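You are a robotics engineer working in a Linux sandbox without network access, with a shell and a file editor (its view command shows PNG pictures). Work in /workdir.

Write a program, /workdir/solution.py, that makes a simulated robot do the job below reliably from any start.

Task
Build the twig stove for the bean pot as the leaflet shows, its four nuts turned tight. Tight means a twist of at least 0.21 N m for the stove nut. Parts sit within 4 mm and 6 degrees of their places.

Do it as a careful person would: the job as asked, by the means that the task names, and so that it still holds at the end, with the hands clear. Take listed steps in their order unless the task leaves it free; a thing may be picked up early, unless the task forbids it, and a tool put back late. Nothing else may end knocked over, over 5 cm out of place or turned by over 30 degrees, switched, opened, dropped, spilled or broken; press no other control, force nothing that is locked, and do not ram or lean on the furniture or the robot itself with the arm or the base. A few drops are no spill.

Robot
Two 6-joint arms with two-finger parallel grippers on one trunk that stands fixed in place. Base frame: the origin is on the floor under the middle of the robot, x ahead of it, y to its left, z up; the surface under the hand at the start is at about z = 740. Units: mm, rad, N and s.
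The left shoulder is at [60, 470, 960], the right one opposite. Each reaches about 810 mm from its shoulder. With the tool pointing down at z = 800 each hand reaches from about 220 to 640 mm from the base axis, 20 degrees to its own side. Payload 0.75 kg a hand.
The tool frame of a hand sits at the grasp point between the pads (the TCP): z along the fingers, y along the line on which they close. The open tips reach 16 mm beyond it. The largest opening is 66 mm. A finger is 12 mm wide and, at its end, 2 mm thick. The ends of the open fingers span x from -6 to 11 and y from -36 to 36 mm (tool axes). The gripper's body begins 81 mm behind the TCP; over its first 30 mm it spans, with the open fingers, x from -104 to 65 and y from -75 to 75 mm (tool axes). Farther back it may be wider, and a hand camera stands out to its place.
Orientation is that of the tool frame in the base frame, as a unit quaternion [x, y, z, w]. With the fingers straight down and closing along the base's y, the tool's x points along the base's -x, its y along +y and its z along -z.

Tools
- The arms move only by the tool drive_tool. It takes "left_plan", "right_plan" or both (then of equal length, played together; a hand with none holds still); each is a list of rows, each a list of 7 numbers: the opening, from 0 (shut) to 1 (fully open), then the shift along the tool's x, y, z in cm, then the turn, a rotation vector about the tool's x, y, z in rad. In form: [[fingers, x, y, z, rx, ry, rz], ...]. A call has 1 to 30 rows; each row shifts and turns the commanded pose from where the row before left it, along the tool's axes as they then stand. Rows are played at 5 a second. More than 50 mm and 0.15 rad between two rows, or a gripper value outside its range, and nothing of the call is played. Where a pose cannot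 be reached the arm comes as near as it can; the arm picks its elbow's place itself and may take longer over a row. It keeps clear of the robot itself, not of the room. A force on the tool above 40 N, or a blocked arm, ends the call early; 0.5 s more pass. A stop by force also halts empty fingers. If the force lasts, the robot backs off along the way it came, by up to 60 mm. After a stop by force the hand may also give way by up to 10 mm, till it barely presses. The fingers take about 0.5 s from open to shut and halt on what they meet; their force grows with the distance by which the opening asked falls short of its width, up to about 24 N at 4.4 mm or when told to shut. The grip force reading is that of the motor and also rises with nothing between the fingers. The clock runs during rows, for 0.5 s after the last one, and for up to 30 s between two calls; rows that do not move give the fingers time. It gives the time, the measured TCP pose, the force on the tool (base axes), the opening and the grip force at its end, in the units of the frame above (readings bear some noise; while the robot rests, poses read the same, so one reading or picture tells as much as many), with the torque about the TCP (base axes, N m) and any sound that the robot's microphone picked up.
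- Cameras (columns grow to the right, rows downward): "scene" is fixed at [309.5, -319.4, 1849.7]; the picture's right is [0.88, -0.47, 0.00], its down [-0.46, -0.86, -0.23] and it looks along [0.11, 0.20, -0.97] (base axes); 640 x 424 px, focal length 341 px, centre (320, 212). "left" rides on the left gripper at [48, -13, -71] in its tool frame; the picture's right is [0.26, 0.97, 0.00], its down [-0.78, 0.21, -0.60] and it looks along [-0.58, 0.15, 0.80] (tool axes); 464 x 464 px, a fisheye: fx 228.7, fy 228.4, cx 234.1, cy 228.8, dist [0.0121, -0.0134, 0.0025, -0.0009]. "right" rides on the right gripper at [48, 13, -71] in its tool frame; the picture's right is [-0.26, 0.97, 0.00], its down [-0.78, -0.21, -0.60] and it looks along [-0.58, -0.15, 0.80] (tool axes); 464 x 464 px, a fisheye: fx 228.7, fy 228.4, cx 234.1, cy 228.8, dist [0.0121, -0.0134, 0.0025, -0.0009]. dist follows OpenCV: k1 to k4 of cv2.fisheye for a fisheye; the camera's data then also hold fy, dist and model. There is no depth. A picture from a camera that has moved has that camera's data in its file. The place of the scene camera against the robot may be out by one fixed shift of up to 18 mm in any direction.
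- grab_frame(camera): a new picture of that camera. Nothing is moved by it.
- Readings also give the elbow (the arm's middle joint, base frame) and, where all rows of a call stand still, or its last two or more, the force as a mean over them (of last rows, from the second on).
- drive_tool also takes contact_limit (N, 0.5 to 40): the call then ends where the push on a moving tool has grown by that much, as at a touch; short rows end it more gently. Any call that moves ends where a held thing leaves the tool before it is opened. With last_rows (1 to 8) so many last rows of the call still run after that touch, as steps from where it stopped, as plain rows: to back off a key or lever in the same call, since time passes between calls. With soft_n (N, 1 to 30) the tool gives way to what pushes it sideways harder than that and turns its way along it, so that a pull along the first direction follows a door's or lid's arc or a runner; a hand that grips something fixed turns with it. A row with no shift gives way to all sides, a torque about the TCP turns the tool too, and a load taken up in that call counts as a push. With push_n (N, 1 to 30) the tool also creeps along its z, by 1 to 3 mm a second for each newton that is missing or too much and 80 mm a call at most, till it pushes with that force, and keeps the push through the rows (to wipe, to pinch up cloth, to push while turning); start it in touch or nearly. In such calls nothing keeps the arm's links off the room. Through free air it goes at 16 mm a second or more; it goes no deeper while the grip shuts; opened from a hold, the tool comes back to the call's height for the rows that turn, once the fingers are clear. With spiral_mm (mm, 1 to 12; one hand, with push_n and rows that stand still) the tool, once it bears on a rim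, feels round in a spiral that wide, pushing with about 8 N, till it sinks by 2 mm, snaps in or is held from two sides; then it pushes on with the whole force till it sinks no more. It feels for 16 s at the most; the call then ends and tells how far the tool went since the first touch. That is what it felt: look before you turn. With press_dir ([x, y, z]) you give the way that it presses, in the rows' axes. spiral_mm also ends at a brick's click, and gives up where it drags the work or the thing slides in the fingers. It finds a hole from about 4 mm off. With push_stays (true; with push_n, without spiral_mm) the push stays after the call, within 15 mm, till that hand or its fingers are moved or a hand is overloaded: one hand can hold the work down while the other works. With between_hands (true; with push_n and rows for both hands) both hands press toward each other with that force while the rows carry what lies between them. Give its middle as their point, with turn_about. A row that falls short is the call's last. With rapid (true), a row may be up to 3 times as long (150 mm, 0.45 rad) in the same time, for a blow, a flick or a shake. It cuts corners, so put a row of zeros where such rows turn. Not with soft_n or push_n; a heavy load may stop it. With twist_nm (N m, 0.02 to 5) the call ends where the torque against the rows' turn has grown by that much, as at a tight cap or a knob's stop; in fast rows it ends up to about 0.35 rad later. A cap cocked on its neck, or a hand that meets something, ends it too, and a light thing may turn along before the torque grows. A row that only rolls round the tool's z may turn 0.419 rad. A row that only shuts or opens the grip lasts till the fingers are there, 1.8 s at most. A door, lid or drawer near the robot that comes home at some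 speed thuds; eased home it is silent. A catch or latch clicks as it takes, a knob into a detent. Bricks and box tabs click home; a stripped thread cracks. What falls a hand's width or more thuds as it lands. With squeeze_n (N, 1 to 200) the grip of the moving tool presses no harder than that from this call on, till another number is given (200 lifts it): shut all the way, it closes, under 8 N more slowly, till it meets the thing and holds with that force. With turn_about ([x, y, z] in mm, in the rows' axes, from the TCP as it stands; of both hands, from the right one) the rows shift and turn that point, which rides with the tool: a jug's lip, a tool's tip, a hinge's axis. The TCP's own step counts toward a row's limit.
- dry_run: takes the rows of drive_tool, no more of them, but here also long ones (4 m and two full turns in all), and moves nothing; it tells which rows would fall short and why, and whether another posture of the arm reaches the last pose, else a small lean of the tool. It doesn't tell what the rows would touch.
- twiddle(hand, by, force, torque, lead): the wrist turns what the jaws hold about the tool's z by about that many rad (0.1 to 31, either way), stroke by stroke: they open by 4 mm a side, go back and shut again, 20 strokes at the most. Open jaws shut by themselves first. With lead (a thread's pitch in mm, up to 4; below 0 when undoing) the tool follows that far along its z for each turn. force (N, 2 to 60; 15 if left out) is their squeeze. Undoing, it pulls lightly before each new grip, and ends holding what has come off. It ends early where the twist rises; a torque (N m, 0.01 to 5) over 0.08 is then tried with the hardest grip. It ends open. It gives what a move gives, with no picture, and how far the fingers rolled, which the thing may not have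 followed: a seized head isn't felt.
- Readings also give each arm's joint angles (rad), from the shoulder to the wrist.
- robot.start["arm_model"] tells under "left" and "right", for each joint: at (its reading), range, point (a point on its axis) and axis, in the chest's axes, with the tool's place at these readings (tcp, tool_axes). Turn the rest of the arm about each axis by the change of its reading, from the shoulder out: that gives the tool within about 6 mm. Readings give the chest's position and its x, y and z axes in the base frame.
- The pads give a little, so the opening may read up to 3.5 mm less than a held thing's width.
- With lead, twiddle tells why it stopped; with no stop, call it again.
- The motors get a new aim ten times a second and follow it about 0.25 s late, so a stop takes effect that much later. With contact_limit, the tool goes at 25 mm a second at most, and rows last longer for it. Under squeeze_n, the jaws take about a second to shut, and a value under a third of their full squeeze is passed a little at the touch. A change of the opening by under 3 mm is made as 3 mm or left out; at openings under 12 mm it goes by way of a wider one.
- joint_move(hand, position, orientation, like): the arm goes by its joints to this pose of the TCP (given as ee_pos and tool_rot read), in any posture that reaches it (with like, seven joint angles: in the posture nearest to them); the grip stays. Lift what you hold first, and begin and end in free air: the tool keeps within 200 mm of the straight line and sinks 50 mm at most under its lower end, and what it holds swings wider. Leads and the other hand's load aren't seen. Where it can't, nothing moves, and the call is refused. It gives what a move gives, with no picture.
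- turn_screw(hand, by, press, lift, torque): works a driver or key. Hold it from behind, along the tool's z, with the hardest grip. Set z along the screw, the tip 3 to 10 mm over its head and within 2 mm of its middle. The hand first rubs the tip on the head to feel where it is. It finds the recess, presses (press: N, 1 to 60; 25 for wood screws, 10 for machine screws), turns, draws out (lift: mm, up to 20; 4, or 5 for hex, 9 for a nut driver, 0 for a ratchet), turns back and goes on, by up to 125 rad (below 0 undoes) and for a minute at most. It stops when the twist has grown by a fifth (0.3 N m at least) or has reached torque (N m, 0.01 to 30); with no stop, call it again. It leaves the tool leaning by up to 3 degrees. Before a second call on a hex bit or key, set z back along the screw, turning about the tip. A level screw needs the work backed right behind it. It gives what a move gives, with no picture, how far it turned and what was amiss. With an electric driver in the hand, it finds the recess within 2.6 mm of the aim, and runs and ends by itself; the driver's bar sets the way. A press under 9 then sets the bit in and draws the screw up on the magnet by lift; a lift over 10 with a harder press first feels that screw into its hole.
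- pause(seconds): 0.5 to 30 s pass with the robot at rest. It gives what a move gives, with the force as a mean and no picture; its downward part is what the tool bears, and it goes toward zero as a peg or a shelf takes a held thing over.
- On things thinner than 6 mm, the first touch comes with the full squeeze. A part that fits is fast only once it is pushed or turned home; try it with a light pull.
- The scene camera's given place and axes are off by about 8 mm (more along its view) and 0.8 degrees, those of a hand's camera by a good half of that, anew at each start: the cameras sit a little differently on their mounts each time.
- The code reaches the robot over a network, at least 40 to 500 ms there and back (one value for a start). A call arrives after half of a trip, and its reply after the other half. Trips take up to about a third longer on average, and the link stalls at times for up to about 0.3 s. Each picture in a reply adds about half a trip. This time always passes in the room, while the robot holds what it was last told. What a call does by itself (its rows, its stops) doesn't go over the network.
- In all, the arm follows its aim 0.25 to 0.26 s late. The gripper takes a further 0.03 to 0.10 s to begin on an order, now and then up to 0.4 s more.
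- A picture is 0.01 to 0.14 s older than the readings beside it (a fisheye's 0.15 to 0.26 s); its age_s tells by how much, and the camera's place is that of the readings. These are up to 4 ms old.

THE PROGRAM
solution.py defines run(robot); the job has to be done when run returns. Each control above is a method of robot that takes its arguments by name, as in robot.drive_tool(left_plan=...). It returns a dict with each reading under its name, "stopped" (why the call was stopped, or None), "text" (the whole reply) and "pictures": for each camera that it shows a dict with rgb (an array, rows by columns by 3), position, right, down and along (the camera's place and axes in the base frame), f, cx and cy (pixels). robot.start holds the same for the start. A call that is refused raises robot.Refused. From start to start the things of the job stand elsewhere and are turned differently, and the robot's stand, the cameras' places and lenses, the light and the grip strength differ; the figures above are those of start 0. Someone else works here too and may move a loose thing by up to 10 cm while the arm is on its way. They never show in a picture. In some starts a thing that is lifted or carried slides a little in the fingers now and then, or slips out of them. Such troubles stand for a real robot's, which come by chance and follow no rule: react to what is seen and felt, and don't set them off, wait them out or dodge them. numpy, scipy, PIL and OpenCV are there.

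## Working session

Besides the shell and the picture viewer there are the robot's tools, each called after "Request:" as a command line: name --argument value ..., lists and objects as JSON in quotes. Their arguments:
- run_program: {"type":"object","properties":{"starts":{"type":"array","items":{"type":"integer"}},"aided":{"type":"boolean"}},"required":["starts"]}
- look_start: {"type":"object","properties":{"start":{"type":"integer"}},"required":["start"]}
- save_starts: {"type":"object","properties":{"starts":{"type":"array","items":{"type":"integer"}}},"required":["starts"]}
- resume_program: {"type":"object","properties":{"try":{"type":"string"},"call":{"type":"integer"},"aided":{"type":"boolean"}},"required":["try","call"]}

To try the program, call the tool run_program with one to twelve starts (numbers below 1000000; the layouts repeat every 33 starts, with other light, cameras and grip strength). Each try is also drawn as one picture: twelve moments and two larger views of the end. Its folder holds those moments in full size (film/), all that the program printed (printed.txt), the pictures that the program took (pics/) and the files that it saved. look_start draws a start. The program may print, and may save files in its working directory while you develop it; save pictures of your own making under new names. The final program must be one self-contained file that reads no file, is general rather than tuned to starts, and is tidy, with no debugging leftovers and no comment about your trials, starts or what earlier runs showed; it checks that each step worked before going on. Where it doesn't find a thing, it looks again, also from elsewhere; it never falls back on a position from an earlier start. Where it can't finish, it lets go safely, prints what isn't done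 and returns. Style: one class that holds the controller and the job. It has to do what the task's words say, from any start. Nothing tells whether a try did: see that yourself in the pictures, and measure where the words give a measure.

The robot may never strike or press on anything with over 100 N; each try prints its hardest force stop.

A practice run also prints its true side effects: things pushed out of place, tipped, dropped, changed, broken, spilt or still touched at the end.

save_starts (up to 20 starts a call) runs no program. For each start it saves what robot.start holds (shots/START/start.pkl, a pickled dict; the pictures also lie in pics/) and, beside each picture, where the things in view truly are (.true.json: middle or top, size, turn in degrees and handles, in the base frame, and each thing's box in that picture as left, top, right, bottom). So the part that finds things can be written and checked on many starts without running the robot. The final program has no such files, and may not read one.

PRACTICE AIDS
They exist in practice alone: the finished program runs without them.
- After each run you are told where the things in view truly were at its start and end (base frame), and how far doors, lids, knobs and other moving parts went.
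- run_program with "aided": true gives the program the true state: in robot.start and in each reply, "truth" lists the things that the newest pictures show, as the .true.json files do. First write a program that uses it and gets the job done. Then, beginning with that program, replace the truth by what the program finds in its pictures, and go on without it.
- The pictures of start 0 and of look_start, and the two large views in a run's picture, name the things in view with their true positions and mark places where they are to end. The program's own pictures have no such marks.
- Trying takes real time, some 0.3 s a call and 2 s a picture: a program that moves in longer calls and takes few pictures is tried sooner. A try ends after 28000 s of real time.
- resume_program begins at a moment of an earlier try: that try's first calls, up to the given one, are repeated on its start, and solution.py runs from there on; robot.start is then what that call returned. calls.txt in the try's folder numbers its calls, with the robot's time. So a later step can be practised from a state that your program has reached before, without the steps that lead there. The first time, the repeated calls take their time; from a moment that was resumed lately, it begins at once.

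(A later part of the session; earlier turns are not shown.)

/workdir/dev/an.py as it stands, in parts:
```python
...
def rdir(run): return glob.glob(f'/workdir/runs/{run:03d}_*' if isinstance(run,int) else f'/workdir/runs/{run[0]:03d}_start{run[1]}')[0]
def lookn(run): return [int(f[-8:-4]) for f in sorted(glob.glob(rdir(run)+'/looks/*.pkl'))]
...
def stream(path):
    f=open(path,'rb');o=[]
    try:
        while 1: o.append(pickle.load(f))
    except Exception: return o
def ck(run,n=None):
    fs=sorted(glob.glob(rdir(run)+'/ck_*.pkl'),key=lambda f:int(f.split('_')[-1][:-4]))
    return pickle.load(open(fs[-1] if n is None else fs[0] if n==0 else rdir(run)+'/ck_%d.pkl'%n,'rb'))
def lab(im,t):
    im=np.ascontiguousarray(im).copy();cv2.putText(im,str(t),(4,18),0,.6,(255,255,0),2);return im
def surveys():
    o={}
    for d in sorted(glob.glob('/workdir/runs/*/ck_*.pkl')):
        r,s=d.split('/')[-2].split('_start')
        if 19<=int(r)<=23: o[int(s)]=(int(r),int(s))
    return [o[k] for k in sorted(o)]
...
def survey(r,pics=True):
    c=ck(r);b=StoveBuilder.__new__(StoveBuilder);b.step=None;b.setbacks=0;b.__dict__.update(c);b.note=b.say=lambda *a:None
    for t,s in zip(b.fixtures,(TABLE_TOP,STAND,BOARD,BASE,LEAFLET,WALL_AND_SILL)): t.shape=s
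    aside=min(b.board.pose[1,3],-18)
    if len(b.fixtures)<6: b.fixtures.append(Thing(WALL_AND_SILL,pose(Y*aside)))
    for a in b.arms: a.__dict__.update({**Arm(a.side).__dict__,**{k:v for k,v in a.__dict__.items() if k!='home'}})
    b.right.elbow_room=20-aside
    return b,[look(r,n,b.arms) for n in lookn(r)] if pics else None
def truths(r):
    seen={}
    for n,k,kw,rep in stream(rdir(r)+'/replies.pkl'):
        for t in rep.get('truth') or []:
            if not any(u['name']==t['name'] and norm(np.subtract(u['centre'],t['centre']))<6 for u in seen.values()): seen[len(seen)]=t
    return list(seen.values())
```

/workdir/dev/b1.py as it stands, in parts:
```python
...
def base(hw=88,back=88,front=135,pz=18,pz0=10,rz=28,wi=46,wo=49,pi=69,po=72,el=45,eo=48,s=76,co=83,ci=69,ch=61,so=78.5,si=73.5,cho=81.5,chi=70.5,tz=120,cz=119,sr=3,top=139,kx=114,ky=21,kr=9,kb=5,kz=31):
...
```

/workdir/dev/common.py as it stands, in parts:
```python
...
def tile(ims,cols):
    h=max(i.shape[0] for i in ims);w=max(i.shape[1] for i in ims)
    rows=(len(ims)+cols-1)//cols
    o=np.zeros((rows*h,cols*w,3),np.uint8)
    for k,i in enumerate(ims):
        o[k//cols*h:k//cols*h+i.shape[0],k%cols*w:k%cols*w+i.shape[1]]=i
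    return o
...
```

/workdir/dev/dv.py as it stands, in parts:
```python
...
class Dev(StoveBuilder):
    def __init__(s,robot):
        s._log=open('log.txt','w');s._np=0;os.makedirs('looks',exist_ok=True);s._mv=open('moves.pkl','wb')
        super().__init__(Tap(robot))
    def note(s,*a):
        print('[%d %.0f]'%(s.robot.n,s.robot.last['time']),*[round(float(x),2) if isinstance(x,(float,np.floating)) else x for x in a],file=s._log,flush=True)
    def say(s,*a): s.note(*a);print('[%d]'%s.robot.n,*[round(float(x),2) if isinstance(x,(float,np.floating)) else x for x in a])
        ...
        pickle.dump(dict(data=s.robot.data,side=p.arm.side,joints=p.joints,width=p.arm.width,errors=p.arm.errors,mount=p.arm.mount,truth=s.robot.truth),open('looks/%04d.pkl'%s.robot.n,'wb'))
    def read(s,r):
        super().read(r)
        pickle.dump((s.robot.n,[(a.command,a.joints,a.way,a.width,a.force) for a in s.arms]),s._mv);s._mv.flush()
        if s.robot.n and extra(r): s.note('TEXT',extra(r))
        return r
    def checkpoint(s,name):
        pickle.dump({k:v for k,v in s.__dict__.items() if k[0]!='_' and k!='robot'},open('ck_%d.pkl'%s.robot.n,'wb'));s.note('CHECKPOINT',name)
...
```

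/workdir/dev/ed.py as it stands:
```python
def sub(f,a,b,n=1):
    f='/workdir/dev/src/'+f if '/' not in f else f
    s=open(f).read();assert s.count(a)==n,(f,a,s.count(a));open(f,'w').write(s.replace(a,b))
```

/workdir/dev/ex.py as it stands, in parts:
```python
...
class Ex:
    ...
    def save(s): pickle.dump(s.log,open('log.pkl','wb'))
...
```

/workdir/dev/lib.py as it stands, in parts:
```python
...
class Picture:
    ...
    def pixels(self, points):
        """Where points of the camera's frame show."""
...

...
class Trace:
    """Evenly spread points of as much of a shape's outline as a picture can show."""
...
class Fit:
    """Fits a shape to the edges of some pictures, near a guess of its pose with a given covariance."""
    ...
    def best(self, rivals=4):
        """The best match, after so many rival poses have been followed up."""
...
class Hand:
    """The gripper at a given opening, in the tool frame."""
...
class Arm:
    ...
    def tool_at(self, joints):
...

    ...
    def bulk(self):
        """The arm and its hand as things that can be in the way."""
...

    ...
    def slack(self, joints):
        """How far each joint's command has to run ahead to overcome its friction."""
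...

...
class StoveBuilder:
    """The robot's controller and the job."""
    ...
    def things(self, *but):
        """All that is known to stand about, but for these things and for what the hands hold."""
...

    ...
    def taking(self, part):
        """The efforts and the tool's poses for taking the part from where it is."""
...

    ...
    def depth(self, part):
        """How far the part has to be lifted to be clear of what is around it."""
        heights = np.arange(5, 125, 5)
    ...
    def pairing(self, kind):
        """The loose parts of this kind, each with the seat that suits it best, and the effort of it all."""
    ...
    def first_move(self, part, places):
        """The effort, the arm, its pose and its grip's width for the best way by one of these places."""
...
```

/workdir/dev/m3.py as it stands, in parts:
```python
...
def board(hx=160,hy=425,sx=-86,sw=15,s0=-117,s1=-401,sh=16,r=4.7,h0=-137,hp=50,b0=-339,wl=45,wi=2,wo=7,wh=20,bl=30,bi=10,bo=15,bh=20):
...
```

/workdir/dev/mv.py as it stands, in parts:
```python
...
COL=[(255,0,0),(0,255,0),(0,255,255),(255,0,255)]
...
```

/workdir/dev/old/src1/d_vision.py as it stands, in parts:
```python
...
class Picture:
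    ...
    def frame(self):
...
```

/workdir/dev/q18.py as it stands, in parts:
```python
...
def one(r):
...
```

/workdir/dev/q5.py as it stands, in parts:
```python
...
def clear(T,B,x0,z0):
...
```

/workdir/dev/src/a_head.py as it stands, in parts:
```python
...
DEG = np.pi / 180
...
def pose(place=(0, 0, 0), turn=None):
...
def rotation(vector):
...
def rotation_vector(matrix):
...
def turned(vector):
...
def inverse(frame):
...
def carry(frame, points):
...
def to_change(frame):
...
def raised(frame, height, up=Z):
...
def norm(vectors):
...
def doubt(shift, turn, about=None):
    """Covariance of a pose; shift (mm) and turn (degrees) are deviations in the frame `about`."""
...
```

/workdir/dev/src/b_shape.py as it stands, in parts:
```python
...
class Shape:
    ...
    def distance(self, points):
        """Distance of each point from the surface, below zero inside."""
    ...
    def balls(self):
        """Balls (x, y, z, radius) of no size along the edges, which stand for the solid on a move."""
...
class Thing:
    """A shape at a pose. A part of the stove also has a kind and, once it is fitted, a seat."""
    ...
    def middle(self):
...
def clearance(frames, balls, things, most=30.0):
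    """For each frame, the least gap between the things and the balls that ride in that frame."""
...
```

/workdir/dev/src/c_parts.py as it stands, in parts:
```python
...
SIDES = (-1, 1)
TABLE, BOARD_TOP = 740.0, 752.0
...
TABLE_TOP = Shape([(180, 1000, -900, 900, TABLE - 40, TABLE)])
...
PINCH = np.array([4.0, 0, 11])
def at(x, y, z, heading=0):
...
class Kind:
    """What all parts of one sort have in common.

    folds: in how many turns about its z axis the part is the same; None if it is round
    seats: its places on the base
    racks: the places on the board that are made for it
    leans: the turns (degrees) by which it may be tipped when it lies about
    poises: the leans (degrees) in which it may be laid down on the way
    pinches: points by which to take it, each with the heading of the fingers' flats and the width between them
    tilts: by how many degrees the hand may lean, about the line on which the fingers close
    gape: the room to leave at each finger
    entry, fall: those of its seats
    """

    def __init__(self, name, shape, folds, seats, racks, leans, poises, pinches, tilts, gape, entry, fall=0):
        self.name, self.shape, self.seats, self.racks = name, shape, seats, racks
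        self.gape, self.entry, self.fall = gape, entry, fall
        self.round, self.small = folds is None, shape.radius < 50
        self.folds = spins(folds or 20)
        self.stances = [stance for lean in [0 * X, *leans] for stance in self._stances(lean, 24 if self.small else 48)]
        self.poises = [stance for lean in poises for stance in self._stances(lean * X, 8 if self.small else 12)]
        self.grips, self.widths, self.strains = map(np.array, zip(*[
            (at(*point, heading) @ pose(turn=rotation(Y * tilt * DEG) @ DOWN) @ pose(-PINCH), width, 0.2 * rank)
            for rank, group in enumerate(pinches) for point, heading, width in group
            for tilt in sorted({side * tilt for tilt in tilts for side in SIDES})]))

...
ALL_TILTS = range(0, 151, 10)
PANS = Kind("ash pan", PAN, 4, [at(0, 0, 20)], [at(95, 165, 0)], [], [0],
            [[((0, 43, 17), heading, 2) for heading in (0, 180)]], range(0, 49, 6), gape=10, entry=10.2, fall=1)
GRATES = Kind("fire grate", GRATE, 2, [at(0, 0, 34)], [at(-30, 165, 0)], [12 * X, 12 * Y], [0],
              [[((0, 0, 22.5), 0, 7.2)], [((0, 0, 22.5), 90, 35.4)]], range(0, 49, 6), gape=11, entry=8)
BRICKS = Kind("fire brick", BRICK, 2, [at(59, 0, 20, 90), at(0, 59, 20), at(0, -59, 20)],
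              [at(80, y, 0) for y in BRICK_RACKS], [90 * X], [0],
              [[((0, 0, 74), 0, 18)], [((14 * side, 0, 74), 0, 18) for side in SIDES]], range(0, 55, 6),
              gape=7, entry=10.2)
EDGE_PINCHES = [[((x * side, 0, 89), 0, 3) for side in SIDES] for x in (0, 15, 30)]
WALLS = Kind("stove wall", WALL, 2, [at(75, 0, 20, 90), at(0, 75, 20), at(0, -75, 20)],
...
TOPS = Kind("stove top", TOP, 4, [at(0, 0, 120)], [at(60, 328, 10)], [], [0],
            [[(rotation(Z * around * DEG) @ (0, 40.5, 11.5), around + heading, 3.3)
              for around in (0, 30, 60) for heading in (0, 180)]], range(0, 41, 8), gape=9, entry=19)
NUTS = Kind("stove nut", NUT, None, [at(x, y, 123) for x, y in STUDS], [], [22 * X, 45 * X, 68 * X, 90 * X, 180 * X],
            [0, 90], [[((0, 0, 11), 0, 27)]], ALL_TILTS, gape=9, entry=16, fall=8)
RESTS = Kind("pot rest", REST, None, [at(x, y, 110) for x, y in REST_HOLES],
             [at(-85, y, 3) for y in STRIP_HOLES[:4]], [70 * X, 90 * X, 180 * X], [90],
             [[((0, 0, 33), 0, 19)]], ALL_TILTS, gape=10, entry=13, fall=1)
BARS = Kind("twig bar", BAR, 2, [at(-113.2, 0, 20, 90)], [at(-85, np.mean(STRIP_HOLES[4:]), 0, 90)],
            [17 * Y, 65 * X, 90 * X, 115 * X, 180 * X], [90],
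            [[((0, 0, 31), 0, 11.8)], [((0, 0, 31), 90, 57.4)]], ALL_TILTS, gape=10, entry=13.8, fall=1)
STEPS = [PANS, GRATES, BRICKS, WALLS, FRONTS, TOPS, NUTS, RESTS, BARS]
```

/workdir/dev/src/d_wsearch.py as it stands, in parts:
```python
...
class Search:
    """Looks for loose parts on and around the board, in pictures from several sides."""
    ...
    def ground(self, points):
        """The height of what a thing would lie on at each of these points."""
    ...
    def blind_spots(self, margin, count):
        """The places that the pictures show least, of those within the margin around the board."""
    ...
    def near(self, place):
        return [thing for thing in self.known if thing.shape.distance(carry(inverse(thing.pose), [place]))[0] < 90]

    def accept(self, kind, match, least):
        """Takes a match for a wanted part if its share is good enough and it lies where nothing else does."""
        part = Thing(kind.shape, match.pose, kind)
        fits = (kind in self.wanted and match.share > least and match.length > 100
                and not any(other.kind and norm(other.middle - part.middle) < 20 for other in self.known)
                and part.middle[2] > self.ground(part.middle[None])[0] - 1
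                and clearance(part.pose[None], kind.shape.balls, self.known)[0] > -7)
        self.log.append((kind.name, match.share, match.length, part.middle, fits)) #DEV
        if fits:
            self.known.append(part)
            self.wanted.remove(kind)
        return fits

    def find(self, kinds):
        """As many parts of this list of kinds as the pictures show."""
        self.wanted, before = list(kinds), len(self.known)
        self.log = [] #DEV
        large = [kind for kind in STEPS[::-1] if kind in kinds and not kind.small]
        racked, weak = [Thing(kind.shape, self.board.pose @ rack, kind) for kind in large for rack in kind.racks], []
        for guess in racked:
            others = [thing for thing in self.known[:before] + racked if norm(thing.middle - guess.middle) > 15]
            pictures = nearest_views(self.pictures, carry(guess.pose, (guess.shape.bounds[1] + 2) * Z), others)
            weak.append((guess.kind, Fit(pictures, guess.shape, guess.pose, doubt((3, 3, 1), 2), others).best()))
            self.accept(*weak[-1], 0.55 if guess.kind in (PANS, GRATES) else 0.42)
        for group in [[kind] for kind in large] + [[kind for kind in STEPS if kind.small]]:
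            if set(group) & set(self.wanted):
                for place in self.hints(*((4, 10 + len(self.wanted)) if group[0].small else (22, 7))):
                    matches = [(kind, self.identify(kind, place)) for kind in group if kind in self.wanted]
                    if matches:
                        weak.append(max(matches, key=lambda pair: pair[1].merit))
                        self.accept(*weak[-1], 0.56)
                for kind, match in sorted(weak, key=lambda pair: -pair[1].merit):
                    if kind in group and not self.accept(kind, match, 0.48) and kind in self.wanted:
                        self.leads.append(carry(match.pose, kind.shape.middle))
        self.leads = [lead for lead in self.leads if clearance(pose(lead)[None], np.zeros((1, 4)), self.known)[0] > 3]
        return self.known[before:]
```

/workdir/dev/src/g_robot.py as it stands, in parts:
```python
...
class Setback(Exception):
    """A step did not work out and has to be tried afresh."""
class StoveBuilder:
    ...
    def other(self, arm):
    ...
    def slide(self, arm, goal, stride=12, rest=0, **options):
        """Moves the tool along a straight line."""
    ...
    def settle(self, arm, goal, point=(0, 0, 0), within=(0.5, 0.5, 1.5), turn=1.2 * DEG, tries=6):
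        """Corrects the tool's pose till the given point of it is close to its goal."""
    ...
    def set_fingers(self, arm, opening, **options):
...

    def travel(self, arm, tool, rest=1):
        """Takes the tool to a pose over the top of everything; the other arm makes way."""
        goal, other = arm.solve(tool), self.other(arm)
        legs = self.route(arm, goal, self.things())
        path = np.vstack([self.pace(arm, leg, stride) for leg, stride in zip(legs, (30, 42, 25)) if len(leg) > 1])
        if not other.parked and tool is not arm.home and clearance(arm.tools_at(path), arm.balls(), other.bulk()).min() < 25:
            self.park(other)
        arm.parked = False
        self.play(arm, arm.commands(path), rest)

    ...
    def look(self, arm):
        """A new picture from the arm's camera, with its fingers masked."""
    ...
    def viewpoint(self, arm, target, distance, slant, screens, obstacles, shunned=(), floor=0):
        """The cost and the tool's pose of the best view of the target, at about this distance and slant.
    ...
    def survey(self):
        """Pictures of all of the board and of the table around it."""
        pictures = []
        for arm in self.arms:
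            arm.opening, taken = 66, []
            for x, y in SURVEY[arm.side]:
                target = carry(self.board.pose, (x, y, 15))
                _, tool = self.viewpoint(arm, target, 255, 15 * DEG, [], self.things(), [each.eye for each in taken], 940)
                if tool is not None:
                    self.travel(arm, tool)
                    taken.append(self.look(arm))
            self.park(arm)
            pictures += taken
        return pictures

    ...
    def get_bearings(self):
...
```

```bash
cd /workdir/dev; cat > q20.py <<'E'
from an import *
for r in surveys():
    if r[1]==63: continue
    b,_=survey(r,0);b.parts=pickle.load(open('/tmp/parts%d.pkl'%r[1],'rb'));d=np.clip(b.base.pose[0,3]-445,0,88);d*=d>15
    ghost=Thing(BASE,pose(-X*d)@b.base.pose)
    small=[p for p in b.parts if p.kind.small];allp=b.parts
    for p in small:
        L=carry(inverse(b.base.pose),p.middle);inway=d>0 and L[0]>-134-d-p.shape.radius-5 and L[0]<0 and abs(L[1])<87+p.shape.radius+5
        b.parts=allp if inway else small
        e=b.taking(p)[0].min()
        if e>3 or inway: print(r[1],p.kind.name,'%.1f'%e,'INWAY' if inway else '',p.middle.round(),'K',carry(inverse(b.board.pose),p.middle).round(),'z',p.pose[:3,2],'x',p.pose[:3,0] if p.kind is BARS else '','%.1f'%clearance(p.pose[None],p.shape.balls,b.things(p))[0])
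E
python q20.py
```

```text
33 stove nut 0.1 INWAY [290.  -4. 761.] K [-141.   57.    9.] z [-0.02 -0.    1.  ] x  1.0
33 pot rest 0.0 INWAY [ 304. -144.  775.] K [-124.  -82.   23.] z [0.01 0.   1.  ] x  0.9
34 twig bar 1.5 INWAY [ 281. -102.  758.] K [-158.  -99.    6.] z [ 0.07 -1.    0.07] x [1.   0.07 0.02] 0.5
35 stove nut 0.8 INWAY [317.  28. 751.] K [-169.   37.   -0.] z [-0.84  0.08  0.54] x  -2.1
35 pot rest 0.0 INWAY [363. -50. 775.] K [-122.  -40.   24.] z [-0.02 -0.01  1.  ] x  1.1
35 pot rest 0.0 INWAY [317. -31. 762.] K [-168.  -22.   10.] z [0.01 0.01 1.  ] x  -0.7
40 stove nut 0.3 INWAY [341. -35. 760.] K [-137.  -29.    8.] z [-0.08  0.08  0.99] x  -0.5
42 stove nut 0.1 INWAY [311. -68. 750.] K [-173.   39.   -2.] z [-0.4   0.02  0.91] x  -0.3
42 stove nut 0.3 INWAY [370. -26. 759.] K [-114.   80.    8.] z [-0.03  0.03  1.  ] x  -0.1
45 twig bar inf  [ 245. -531.  746.] K [-139. -474.   -6.] z [-0.26  0.96 -0.13] x [-0.96 -0.26  0.03] -3.4
46 pot rest 0.0 INWAY [325.  12. 776.] K [-101.   67.   24.] z [-0. -0.  1.] x  1.2
46 stove nut inf INWAY [ 359. -112.  763.] K [-66. -57.  11.] z [-0.98 -0.01 -0.21] x  -4.3
50 pot rest 0.0 INWAY [338. -78. 774.] K [-141.  -56.   22.] z [-0.01 -0.    1.  ] x  -0.2
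53 stove nut 0.0 INWAY [306.  41. 754.] K [-176.   54.    2.] z [-0.99  0.11  0.03] x  0.5
53 pot rest 0.0 INWAY [379.  -8. 775.] K [-102.    6.   23.] z [0.01 0.02 1.  ] x  0.7
55 stove nut 0.3 INWAY [ 293. -221.  759.] K [-127.  -46.    8.] z [-0.02  0.    1.  ] x  0.1
55 pot rest 0.0 INWAY [ 308. -266.  774.] K [-115.  -91.   23.] z [0.02 0.01 1.  ] x  0.3
56 pot rest 0.0 INWAY [345. -14. 776.] K [-133.   44.   24.] z [0.01 0.01 1.  ] x  1.6
56 pot rest 0.0 INWAY [351. -80. 775.] K [-126.  -22.   24.] z [0.01 0.01 1.  ] x  1.0
58 stove nut 0.2 INWAY [315.  15. 760.] K [-107.   72.    8.] z [-0.02  0.    1.  ] x  0.5
59 stove nut 0.2 INWAY [328.  73. 760.] K [-104.   84.    9.] z [-0.04 -0.03  1.  ] x  0.9
59 pot rest 0.0 INWAY [ 329. -111.  775.] K [-104. -100.   24.] z [ 0.01 -0.    1.  ] x  1.2
60 twig bar inf  [ 237. -445.  760.] K [-147. -389.    7.] z [-0.2  -0.98  0.  ] x [ 0.98 -0.2  -0.02] 0.4
61 stove nut 0.1 INWAY [363.  81. 760.] K [-156.   56.    9.] z [ 0.   -0.02  1.  ] x  1.0
61 pot rest 0.0 INWAY [391.  -3. 775.] K [-126.  -27.   24.] z [-0.01 -0.    1.  ] x  1.2
62 stove nut 0.1 INWAY [349.  67. 761.] K [-137.   79.    9.] z [ 0.06 -0.01  1.  ] x  1.2
62 pot rest inf  [605. -33. 779.] K [119. -20.  27.] z [-0.   -1.   -0.04] x  -2.8
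64 stove nut 0.1 INWAY [295.  45. 750.] K [-174.   88.   -2.] z [-0.4   0.05  0.91] x  0.0
```

```bash
cd /workdir/dev; cat q16.py; python - <<'E'
from an import *
for r in surveys():
    if r[1] in (46,62):
        print([(t['name'][-4:],np.round(t['centre']).tolist()) for t in truths(r) if t['name'] in('stove nut','pot rest')])
        print([(p.kind.name[-4:],p.middle.round().tolist()) for p in pickle.load(open('/tmp/parts%d.pkl'%r[1],'rb')) if p.kind.small])
E
python q16.py 46:359,-112,763 46:355,-130,757
```

```text
from an import *
ims=[]
for a in sys.argv[1:]:
    s,w=a.split(':');r=[x for x in surveys() if x[1]==int(s)][0]
    b,ps=survey(r);P=pickle.load(open('/tmp/parts%d.pkl'%r[1],'rb'))
    if ',' in w: c=np.array(eval(w),float);th=[]
    else: th=[[p for p in P if w.rstrip('0123') in p.kind.name][int(w[-1]) if w[-1].isdigit() else 0]];c=th[0].middle
    own=nearest_views(ps,c,b.things()+[p for p in P if p not in th],3)
    ims+=[lab(draw(p,th,2.4 if 0 else 3,c,40),(r[1],int(norm(p.eye-c)))) for p in own]+[np.zeros((9,9,3),np.uint8)]*(3-len(own));print(a,c)
save('a.png',tile(ims,6))
[('rest', [261.0, -111.0, 762.0]), ('rest', [327.0, 9.0, 774.0]), ('rest', [271.0, -47.0, 774.0]), ('rest', [409.0, -283.0, 774.0])]
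[(' nut', [305.0, 62.0, 761.0]), (' nut', [325.0, 211.0, 760.0]), (' nut', [251.0, 396.0, 747.0]), ('rest', [325.0, 12.0, 776.0]), (' nut', [359.0, -112.0, 763.0]), ('rest', [259.0, -109.0, 763.0]), ('rest', [268.0, -45.0, 776.0]), (' bar', [297.0, -466.0, 769.0]), ('rest', [409.0, -281.0, 776.0])]
[('rest', [430.0, -164.0, 774.0]), ('rest', [336.0, -204.0, 774.0]), ('rest', [330.0, -334.0, 774.0]), ('rest', [670.0, -247.0, 750.0])]
[(' nut', [430.0, 357.0, 760.0]), (' nut', [313.0, 181.0, 749.0]), (' nut', [349.0, 67.0, 761.0]), (' nut', [422.0, 302.0, 760.0]), ('rest', [339.0, -204.0, 775.0]), ('rest', [432.0, -164.0, 775.0]), ('rest', [333.0, -334.0, 774.0]), (' bar', [325.0, -401.0, 762.0]), ('rest', [605.0, -33.0, 779.0])]
46:359,-112,763 [ 359. -112.  763.]
46:355,-130,757 [ 355. -130.  757.]
```

View /workdir/view/a.png

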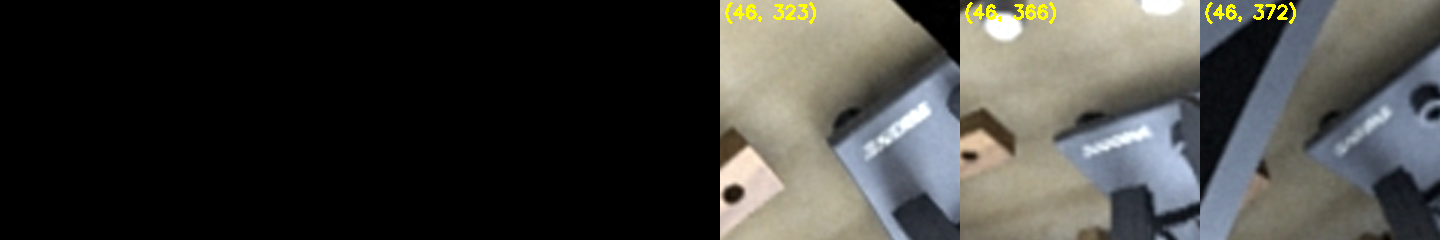

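```bash
cd /workdir/dev; cat > /tmp/e.py <<'E'
from ed import sub
sub('c_parts.py','''[[((0, 43, 17), heading, 2) for heading in (0, 180)]], range(0, 49, 6), gape=10, entry=10.2, fall=1)''',
 '''[[(at(x, 43, 17, heading), 2) for x in {off, -off} for heading in (0, 180)] for off in (0, 12, 24)],
            range(0, 49, 6), gape=10, entry=10.2, fall=1)''')
sub('c_parts.py','''[[((0, 0, 22.5), 0, 7.2)], [((0, 0, 22.5), 90, 35.4)]], range(0, 49, 6), gape=11, entry=8)''',
 '''[[(at(0, 0, 22.5), 7.2)], [(at(9 * side, 0, 22.5), 7.2) for side in SIDES], [(at(0, 0, 22.5, 90), 35.4)]],
              range(0, 49, 4), gape=11, entry=8)''')
sub('c_parts.py','[[((0, 0, 74), 0, 18)], [((14 * side, 0, 74), 0, 18) for side in SIDES]]','[[(at(0, 0, 74), 18)], [(at(14 * side, 0, 74), 18) for side in SIDES]]')
sub('c_parts.py','[[((x * side, 0, 89), 0, 3) for side in SIDES] for x in (0, 15, 30)]','[[(at(x, 0, 89), 3) for x in {off, -off}] for off in (0, 15, 30)]')
sub('c_parts.py','''[[(rotation(Z * around * DEG) @ (0, 40.5, 11.5), around + heading, 3.3)
              for around''','''[[(at(0, 0, 0, around) @ at(0, 40.5, 11.5, heading), 3.3)
              for around''')
sub('c_parts.py','[[((0, 0, 11), 0, 27)]]','[[(at(0, 0, 11), 27)]]')
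sub('c_parts.py','[[((0, 0, 33), 0, 19)]]','[[(at(0, 0, 33), 19)]]')
sub('c_parts.py','[[((0, 0, 31), 0, 11.8)], [((0, 0, 31), 90, 57.4)]], ALL_TILTS,','''[[(at(0, 0, 31), 11.8), (at(0, 0, 30) @ turned(90 * DEG * X), 12.2)], [(at(0, 0, 31, 90), 57.4)]],
            ALL_TILTS,''')
sub('c_parts.py','(at(*point, heading) @ pose(turn','(pinch @ pose(turn')
sub('c_parts.py','for point, heading, width in group','for pinch, width in group')
sub('c_parts.py','''    pinches: points by which to take it, each with the heading of the fingers' flats and the width between them''','''    pinches: where to take it, the best first: frames along whose y axis the fingers close, each with the width there''')
sub('d_wsearch.py','''                and part.middle[2] > self.ground(part.middle[None])[0] - 1
''','''                and part.middle[2] > TABLE and gap_at(part.middle, self.known) > 2
''')
sub('d_wsearch.py','if clearance(pose(lead)[None], np.zeros((1, 4)), self.known)[0] > 3]','if gap_at(lead, self.known) > 3]')
sub('d_wsearch.py','if thing.shape.distance(carry(inverse(thing.pose), [place]))[0] < 90]','if gap_at(place, [thing]) < 90]')
s=open('src/b_shape.py').read().rstrip('\n')+'''


def gap_at(point, things):
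    return min(thing.shape.distance(carry(inverse(thing.pose), [point]))[0] for thing in things)

'''
open('src/b_shape.py','w').write(s)
E
PYTHONPATH=. python /tmp/e.py
cat > src/h_find.py <<'E'

    def view(self, target, distance, shunned=()):
        """A picture of the target by whichever free hand has the best view of it; None if neither has one."""
        views = [(*self.viewpoint(arm, target, distance, 20 * DEG, self.things(), self.things(), shunned, 830), arm)
                 for arm in self.arms if not arm.load]
        _, tool, arm = min(views, key=lambda each: each[0])
        if tool is None:
            return None
        self.travel(arm, tool, 66)
        return self.look(arm)

    def search(self, kinds, pictures, rounds):
        """Finds such parts in the pictures, and goes on looking where they may be till none is lacking."""
        for count in range(rounds + 1):
            search = Search(pictures, self.board, self.things())
            self.parts += search.find(kinds)
            kinds = search.wanted
            self.note('search', count, [kind.name for kind in kinds], search.leads) #DEV
            if not kinds or count == rounds:
                break
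            for target in search.leads[:2] + search.blind_spots(50 + 25 * count, 4):
                near = [picture.eye for picture in pictures if norm(picture.eye - target) < 280]
                pictures = pictures + list(filter(None, [self.view(target, 200, near)]))

E
cat > src/i_handle.py <<'E'
    # ---- taking and putting

    def screens(self, picture, thing):
        """What may hide the thing in a hand camera's picture."""
        loads = [arm.load for arm in self.arms if arm.load and arm.load is not thing]
        return self.things(thing) + loads + self.other(picture.arm).bulk()

    def find_again(self, arm, part, shift, turn):
        """Measures the pose of a loose part anew from close by; gives how it has changed."""
        picture = self.look(arm)
        spread = doubt((shift, shift, 0.6 * shift), turn, inverse(part.pose) @ pose(part.middle))
        others = [thing for thing in self.screens(picture, part) if thing.shape is not TABLE_TOP]
        match = Fit([picture], part.shape, part.pose, spread, others).best()
        self.note('again', part.kind.name, match.share, match.length, match.surprise, show(inverse(part.pose) @ match.pose)) #DEV
        self.mark(picture, part.shape, match) #DEV
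        if match.share < 0.35:
            raise Setback(f"the {part.kind.name} is not where it was")
        change, part.pose = match.pose @ inverse(part.pose), match.pose
        return change

    def check_hold(self, arm, picture):
        """Measures how the hand holds its load."""
        part = arm.load
        spread = doubt((2.5, 0.7, 2.5), (4, 5, 2), inverse(arm.hold) @ pose(PINCH))
        match = Fit([picture], part.shape, part.pose, spread, self.screens(picture, part)).best()
        self.note('hold', arm.width, match.share, match.length, match.surprise, show(pose(-PINCH) @ inverse(arm.tool) @ match.pose @ inverse(arm.hold) @ pose(PINCH))) #DEV
        self.mark(picture, part.shape, match) #DEV
        if match.share < 0.3:
            raise Setback(f"the {part.kind.name} does not sit in the hand as it did")
        part.pose, arm.hold = match.pose, inverse(arm.tool) @ match.pose

    def drift(self, picture, host):
        """The change of pose that sets the picture right by the host; None if it does not show enough of that."""
        spread = doubt(2.5, 0.6, inverse(host.pose) @ picture.frame)
        match = Fit([picture], host.shape, host.pose, spread, self.screens(picture, host)).best()
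        self.note('drift', match.share, match.length, match.surprise, show(inverse(host.pose) @ match.pose)) #DEV
        self.mark(picture, host.shape, match) #DEV
        return host.pose @ inverse(match.pose) if match.share > 0.3 and match.length > 250 else None

    def take(self, arm, part, tool, width):
        """Grips the part at this pose of the tool and lifts it clear."""
        lift, grip = self.depth(part) + 12, inverse(part.pose) @ tool
        self.travel(arm, raised(tool, 30), min(width + 2 * part.kind.gape, 66))
        self.find_again(arm, part, 4, 5 if part.kind.small else 1.5)
        tool = part.pose @ grip
        self.settle(arm, raised(tool, 22), PINCH, (1.5, 1.5, 4))
        self.slide(arm, tool, 6)
        self.settle(arm, tool, PINCH, (1, 1, 1.2), tries=3)
        self.set_fingers(arm, 0, squeeze_n=200)
        self.note('gripped', arm.width, width) #DEV
        if not -3.5 < arm.width - width < 2.5 or arm.width < 0.6:
            raise Setback(f"the fingers did not get the {part.kind.name}")
        arm.load, arm.hold = part, inverse(arm.tool) @ part.pose
        self.slide(arm, raised(arm.tool, lift), 6, rest=1)
        self.check_hold(arm, self.look(arm))

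    def aim(self, arm, place, fold, height):
        """The tool's pose that has the load so high over the place, by a fresh look."""
        picture = self.look(arm)
        self.check_hold(arm, picture)
        drift = self.drift(picture, place.host)
        if drift is None:
            raise Setback("the place is not in sight")
        return inverse(drift) @ place.pose @ pose(Z * height) @ fold @ inverse(arm.hold)

    def put(self, arm, places):
        part, opening = arm.load, min(max(arm.width + 11, 14), 66)
        options = []
        for place in places:
            tools = place.pose @ pose(Z * place.fall) @ part.kind.folds @ inverse(arm.hold)
            efforts = self.effort(arm, tools, opening, place.entry + 10 - place.fall, self.things()) + place.onward
            options.append((efforts.min(), place, part.kind.folds[efforts.argmin()]))
        effort, place, fold = min(options, key=lambda option: option[0])
        self.note('put', effort) #DEV
        self.travel(arm, place.pose @ pose(Z * (place.entry + 12)) @ fold @ inverse(arm.hold))
        self.checkpoint('hover') #DEV
        for _ in range(5):
            tool = self.aim(arm, place, fold, place.entry + 4)
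            foot = arm.hold[:3, 3]
            self.note('aim', carry(tool, foot) - carry(arm.tool, foot), rotation_vector(tool @ inverse(arm.tool)) / DEG) #DEV
            if norm((carry(tool, foot) - carry(arm.tool, foot)) / (0.7, 0.7, 2)) < 1:
                break
            self.settle(arm, tool, foot)
        goal = raised(tool, place.fall - place.entry - 4, place.pose[:3, 2])
        self.slide(arm, goal, 3, rest=1)
        self.note('down', carry(goal, foot) - carry(arm.tool, foot), arm.force) #DEV
        tool = self.aim(arm, place, fold, 0)
        self.note('in', carry(tool, foot) - carry(arm.tool, foot), rotation_vector(tool @ inverse(arm.tool)) / DEG) #DEV
        arm.load = None
        self.set_fingers(arm, opening)
        part.pose = place.pose @ fold
        self.slide(arm, raised(arm.tool, 35), 8, rest=1)
        picture = self.look(arm)
        picture.frame = self.drift(picture, place.host) @ picture.frame
        match = Fit([picture], part.shape, part.pose, doubt(3, 3), self.screens(picture, part)).best()
        self.mark(picture, part.shape, match) #DEV
        self.say('seated', part.kind.name, match.share, show(inverse(part.pose) @ match.pose)) #DEV
        part.pose, part.seat = match.pose, place

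E
cat > /tmp/e.py <<'E'
from ed import sub
sub('g_robot.py','''    def travel(self, arm, tool, rest=1):
        """Takes the tool to a pose over the top of everything; the other arm makes way."""
''','''    def travel(self, arm, tool, opening=None, rest=1):
        """Takes the tool to a pose over the top of everything; the other arm makes way."""
        arm.opening = arm.opening if opening is None else opening
''')
sub('g_robot.py','''            arm.opening, taken = 66, []''','''            taken = []''')
sub('g_robot.py','''                    self.travel(arm, tool)
                    taken''','''                    self.travel(arm, tool, 66)
                    taken''')
s=open('src/a_head.py').read().rstrip('\n')+'''
def show(frame): return (to_change(frame) / [1, 1, 1, DEG, DEG, DEG]).round(1) #DEV

'''
open('src/a_head.py','w').write(s)
sub('./dv.py','''    def read(s,r):''','''    def mark(s,p,shape,m):
        pickle.dump((p.n,shape,inverse(p.frame)@m.pose,m.share),s._mk);s._mk.flush()
    def read(s,r):''')
sub('./dv.py',"s._mv=open('moves.pkl','wb')","s._mv=open('moves.pkl','wb');s._mk=open('marks.pkl','wb')")
E
PYTHONPATH=. python /tmp/e.py; sh build.sh; python q18.py 33 37 39 42 45 57 60
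cat > v.py <<'E'
"""v.py RUN[:START] n n ... : looks with their fits drawn (n<0: none drawn)"""
from an import *
a=sys.argv[1].split(':');r=int(a[0]) if len(a)==1 else tuple(map(int,a))
ms=stream(rdir(r)+'/marks.pkl');ns=[int(x) for x in sys.argv[2:]];f=2 if len(ns)<=2 else 1.4 if len(ns)<=3 else 1;ims=[]
for n in ns:
    p=look(r,abs(n));p.rgb=np.uint8(255*(p.rgb/255.)**.75);im=up(p.rgb,f)
    for k,(m,sh,T,share) in enumerate([x for x in ms if x[0]==n]):
        tr=Trace(p,sh,p.frame@T,[],900)
        for u in (p.pixels(carry(T,tr.points))+.5)*f-.5: cv2.circle(im,tuple(np.round(u*8).astype(int)),5,COL[k%4],-1,cv2.LINE_AA,3)
    ims.append(lab(im,abs(n)))
save('a.png',tile(ims,min(len(ns),4 if len(ns)>6 or len(ns)==4 else 3)))
E
cat > ../solution.py <<'E'
import sys
sys.path.insert(0,'/workdir/dev')
from dv import *
def run(robot):
    b=Dev(robot);ps=b.get_bearings();b.search([k for k in STEPS for _ in k.seats],ps,2);b.checkpoint('searched')
    for k in STEPS[:3]:
        b.step=k
        for p,s in b.pairing(k)[0]:
            c,a,t,w=b.first_move(p,[s]);b.say(k.name,c,a.side)
            b.take(a,p,t,w);b.put(a,[s]);b.checkpoint('put '+k.name)
E
```

```text
33 445,-64 P 2 G 3 B 0 0 0 W 2 3 2 F 0 T 0 N 0 1 1 1 R 0 0 0 0 B 2 d=45 3s
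37 446,-111 P 6r G 0 B 1 0 0 W 2 2 2 F 0 T 1 N 2 1 1 2 R 0 0 0 0 B 2 d=0 7s
39 441,-101 P 7r G 1 B 2 0 0 W 2 2 1 F 0 T 1 N 0 1 0 4 R 0 0 0 0 B 1 d=0 7s
42 456,-106 P -(0/1) G 4 B 0 0 0 W 2 2 2 F 0 T 1 N -(inf/0) 0 1 1 R 0 0 0 0 B 1 d=88 9s
45 437,-54 P 2 G 2 B 1 0 0 W 3 3 1 F 0 T 0 N 0 0 0 1 R 0 0 0 0 B -(inf/0) d=0 6s
57 444,-93 P -(0/1) G 1 B 2 0 0 W 2 2 2 F 0 T 1 N 0 1 1 2 R 0 0 0 0 B 1 d=0 7s
60 444,-55 P 2 G 2 B 1 0 0 W 3 3 2 F 0 T 0 N 2 1 0 1 R 0 0 0 0 B -(inf/0) d=0 6s
```

Request:
run_program --starts '[36]' --aided true

```text
start 36: the program crashed; ended at 148 s after 72 calls; force stops 1, the hardest at 40 N; side effects: stove grate is still touched; picture: runs/024_start36/film.png
truly, at the start (base frame, mm): stove base middle [419.0, -58.0, 821.0], turned -90.0 degrees; ash pan middle [477.0, 107.0, 763.0], turned -90.0 degrees; fire grate middle [352.0, 107.0, 766.0], turned -90.0 degrees; fire brick middle [462.0, -188.0, 795.0], turned 0.0 degrees; fire brick middle [462.0, -236.0, 795.0], turned 0.0 degrees; fire brick middle [462.0, -284.0, 795.0], turned 0.0 degrees; stove wall middle [457.0, -451.0, 801.0], turned 0.0 degrees; stove wall middle [457.0, -411.0, 801.0], turned 0.0 degrees; stove wall middle [457.0, -371.0, 801.0], turned 0.0 degrees; stove front middle [457.0, -331.0, 801.0], turned 0.0 degrees; stove top middle [442.0, 270.0, 771.0], turned -90.0 degrees; pot rest middle [355.0, -171.0, 774.0], turned 176.0 degrees; pot rest middle [338.0, -506.0, 749.0], turned -170.0 degrees; pot rest middle [215.0, -172.0, 762.0], turned 117.0 degrees; pot rest middle [215.0, -409.0, 762.0], turned 107.0 degrees; twig bar middle [360.0, -240.0, 770.0], turned -109.0 degrees
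truly, at the end (base frame, mm): stove base middle [419.0, -58.0, 821.0], turned -90.0 degrees; ash pan middle [441.0, -59.0, 783.0], turned -90.0 degrees; fire grate middle [431.0, -48.0, 840.0], turned -92.0 degrees; fire brick middle [462.0, -188.0, 795.0], turned 0.0 degrees; fire brick middle [462.0, -236.0, 795.0], turned 0.0 degrees; fire brick middle [462.0, -284.0, 795.0], turned 0.0 degrees; stove wall middle [457.0, -451.0, 801.0], turned 0.0 degrees; stove wall middle [457.0, -411.0, 801.0], turned 0.0 degrees; stove wall middle [457.0, -371.0, 801.0], turned 0.0 degrees; stove front middle [457.0, -331.0, 801.0], turned 0.0 degrees; stove top middle [442.0, 270.0, 771.0], turned -90.0 degrees; pot rest middle [355.0, -171.0, 774.0], turned 176.0 degrees; pot rest middle [338.0, -506.0, 749.0], turned -170.0 degrees; pot rest middle [215.0, -172.0, 762.0], turned 117.0 degrees; pot rest middle [215.0, -409.0, 762.0], turned 107.0 degrees; twig bar middle [360.0, -240.0, 770.0], turned -109.0 degrees
[39] calibrated 41 [ 9 10 40]
[39] ash pan 2.07 left
[63] seated ash pan 0.73 [-1.2  0.1  0.3 -0.8  1.2 -0.1]
[63] fire grate 1.96 left
Traceback (most recent call last):
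  File "solution.py", line 10, in run
    b.take(a,p,t,w);b.put(a,[s]);b.checkpoint('put '+k.name)
                    ~~~~~^^^^^^^
  File "/workdir/dev/lib.py", line 1543, in put
    self.travel(arm, place.pose @ pose(Z * (place.entry + 12)) @ fold @ inverse(arm.hold))
    ~~~~~~~~~~~^^^^^^^^^^^^^^^^^^^^^^^^^^^^^^^^^^^^^^^^^^^^^^^^^^^^^^^^^^^^^^^^^^^^^^^^^^^
  File "/workdir/dev/lib.py", line 1217, in travel
    self.play(arm, arm.commands(path), rest)
    ~~~~~~~~~^^^^^^^^^^^^^^^^^^^^^^^^^^^^^^^
  File "/workdir/dev/lib.py", line 1155, in play
    raise Setback(reply["stopped"] or "a pose was out of reach")
lib.Setback: stopped in row 30 (left hand): the force on the tool passed its limit at 40 N (the readings are from after the stop); the commanded pose is now the measured one
```

```bash
cd /workdir/dev; tail -n +4 ../runs/024_start36/log.txt | cut -c1-200; python -c "
from an import *
print(lookn(24)[16:])"
```

```text
[39 79] search 0 [] []
[39 79] CHECKPOINT searched
[39 79] ash pan 2.07 left
[41 96] again ash pan 0.84 1157.35 0.56 [ 1.7  0.2 -0.2 -0.3  0.7  0.4]
[41 96] settle [ 0.09  0.05 -8.15] [-0.29  0.78  0.04]
[42 97] settle [1.42 0.07 0.34] [-0.08 -0.03  0.16]
[43 99] settle [ 3.1  -4.8   3.59] [-0.49 -0.46 -0.18]
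[44 100] settle [ 0.59 -0.69  3.59] [-0.28 -0.39 -0.13]
[45 101] settle [ 0.79 -0.37  2.09] [-0.17 -0.37 -0.08]
[47 103] gripped 2.2 2
[49 105] hold 2.2 0.64 1351.92 0.65 [-0.5  0.3  1.4  0.5  0.5  0.4]
[49 105] put 1.52
[51 113] CHECKPOINT hover
[52 113] hold 2.2 0.68 1360.86 0.87 [-0.1  0.1 -1.9 -1.6  1.5 -0.1]
[52 113] drift 0.67 2562.67 0.87 [-0.3  0.1  0.5  0.2  0.4  0.1]
[52 113] aim [ 0.96 -0.29 -9.07] [-1.27 -1.33 -0.34]
[52 113] settle [ 0.96 -0.29 -9.07] [-1.27 -1.33 -0.34]
[53 115] settle [-0.9  -0.37  2.32] [-0.33  0.04  0.19]
[54 116] settle [ 0.8  -2.37  1.52] [-0.36 -0.24 -0.28]
[55 117] settle [-1.87  2.88 -5.07] [0.7  0.36 0.06]
[56 118] settle [ 1.07 -3.11  3.77] [-0.43 -0.17  0.01]
[57 118] settle [-0.21  0.28 -1.02] [ 0.22  0.01 -0.1 ]
[58 118] hold 2.2 0.74 1370.29 1.34 [0.  0.6 1.7 1.6 0.4 0.1]
[58 118] drift 0.67 2549.07 1.01 [ 0.1 -0.1  0.9 -0.   0.4  0.2]
[58 118] aim [ 0.15  0.07 -0.08] [ 1.38 -0.31  0.6 ]
[59 121] down [-0.14  1.62 -3.43] [-7.2 15.1 -0.2]
[60 121] hold 2.2 0.72 1353.74 0.78 [ 0.  -0.5 -0.9 -1.  -0.4 -0.2]
[60 121] drift 0.7 2808.48 1.0 [-0.3 -0.2  0.7 -0.1  0.5  0.1]
[60 121] in [-0.75  1.77 -4.83] [-0.7   1.08 -0.55]
[63 125] drift 0.63 3166.02 0.37 [ 0.  -0.2  0.4  0.   0.2  0.1]
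[63 125] seated ash pan 0.73 [-1.2  0.1  0.3 -0.8  1.2 -0.1]
[63 125] CHECKPOINT put ash pan
[63 125] fire grate 1.96 left
[66 134] again fire grate 0.83 3328.23 0.63 [ 1.8 -0.8  1.2 -0.5  0.1  0.1]
[66 134] settle [-1.75  0.32 -6.89] [-0.32  0.42 -0.24]
[67 135] settle [0.21 0.16 0.56] [-0.04  0.1   0.61]
[68 137] settle [ 0.32 -0.65 -0.48] [-0.04  0.1  -0.1 ]
[69 138] gripped 35.5 35.4
[71 140] hold 35.5 0.83 3108.33 0.04 [-0.1 -0.1 -0.1 -0.2 -0.3  0.2]
[71 140] put 1.01
[72 148] TEXT stops so far: 1, the hardest at 40 N / stopped in row 30 (left hand): the force on the tool passed its limit at 40 N (the readings are from after the stop); the commanded pose is now the
[41, 49, 52, 58, 60, 63, 66, 71]
```

View /workdir/runs/024_start36/film.png

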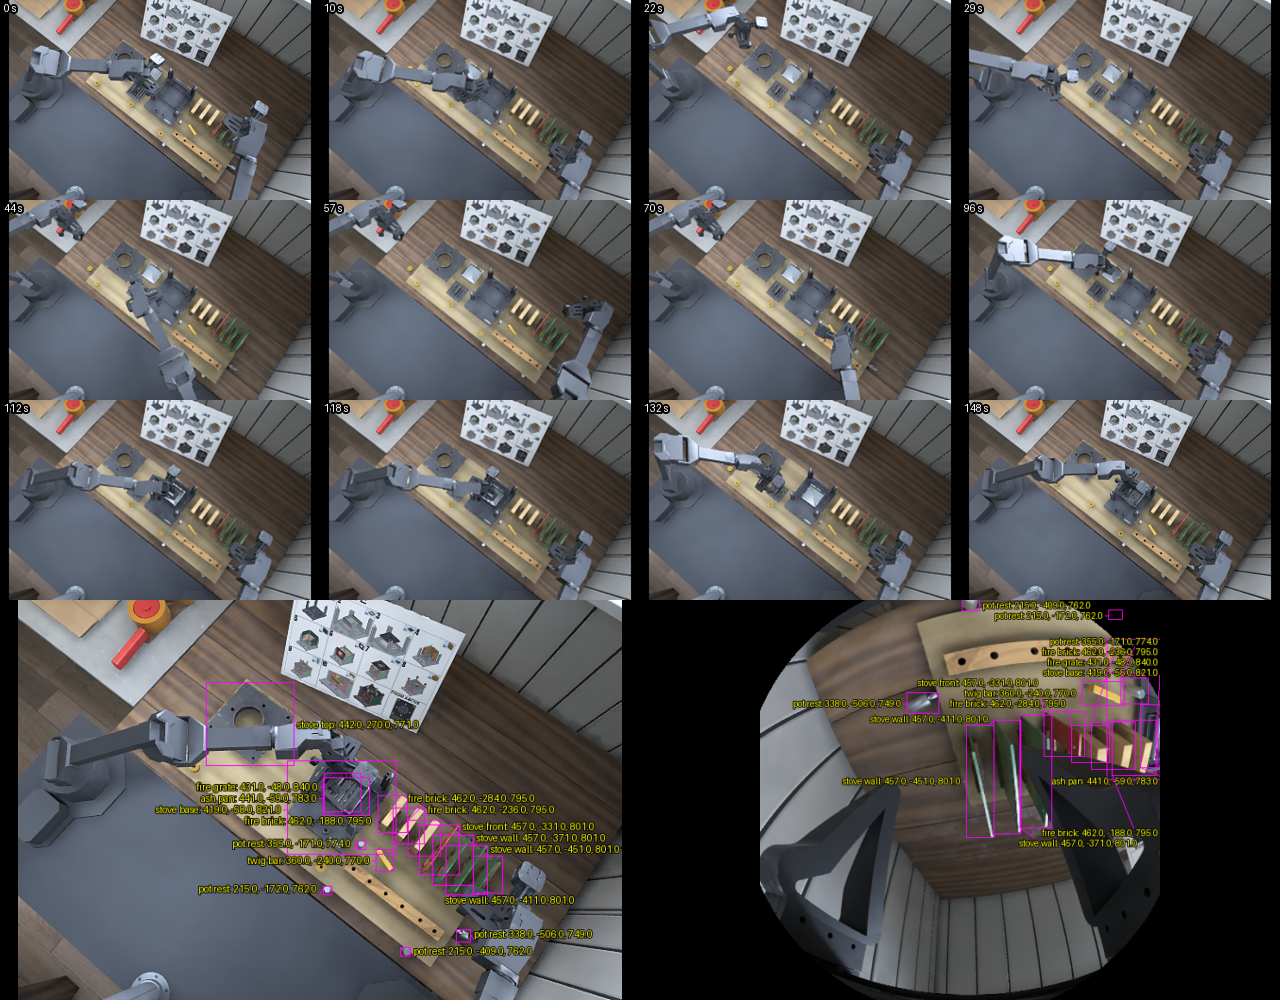

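```bash
cd /workdir/dev; cat > /tmp/a.py <<'E'
from an import *
c=ck(24);b=StoveBuilder.__new__(StoveBuilder);b.__dict__.update(c);L=b.left
mv={n:x for n,x in stream(rdir(24)+'/moves.pkl')}
np.set_printoptions(precision=1)
for n in list(range(40,60))+[72]:
    if n in mv:
        cmd,q,way,w,f=mv[n][0];print(n,(q*1000).round(),'lead',((cmd-q-L.sag(q))*1000).round(1),'slack',(L.slack(q)*1000).round(),L.tool_at(q)[:3,3])
print(show(inverse(b.base.pose)@L.tool_at(q)),show(inverse(b.base.pose)@L.tool_at(cmd-L.sag(cmd))),f)
for T in (L.tool_at(q),L.tool_at(cmd-L.sag(cmd))):
  B=Hand(35).balls(-1);P=carry(inverse(b.base.pose)@T,B[:,:3]);d=BASE.distance(P)-B[:,3];i=np.argsort(d)[:3];print(d[i],B[i],P[i])
E
PYTHONPATH=. python /tmp/a.py; python v.py 24 41 52 58 63
```

```text
Traceback (most recent call last):
  File "/tmp/a.py", line 1, in <module>
    from an import *
  File "/workdir/dev/an.py", line 2, in <module>
    from mv import *
  File "/workdir/dev/mv.py", line 3, in <module>
    from common import *
  File "/workdir/dev/common.py", line 1, in <module>
    import json,pickle,numpy as np,cv2,glob
ModuleNotFoundError: No module named 'cv2'
```

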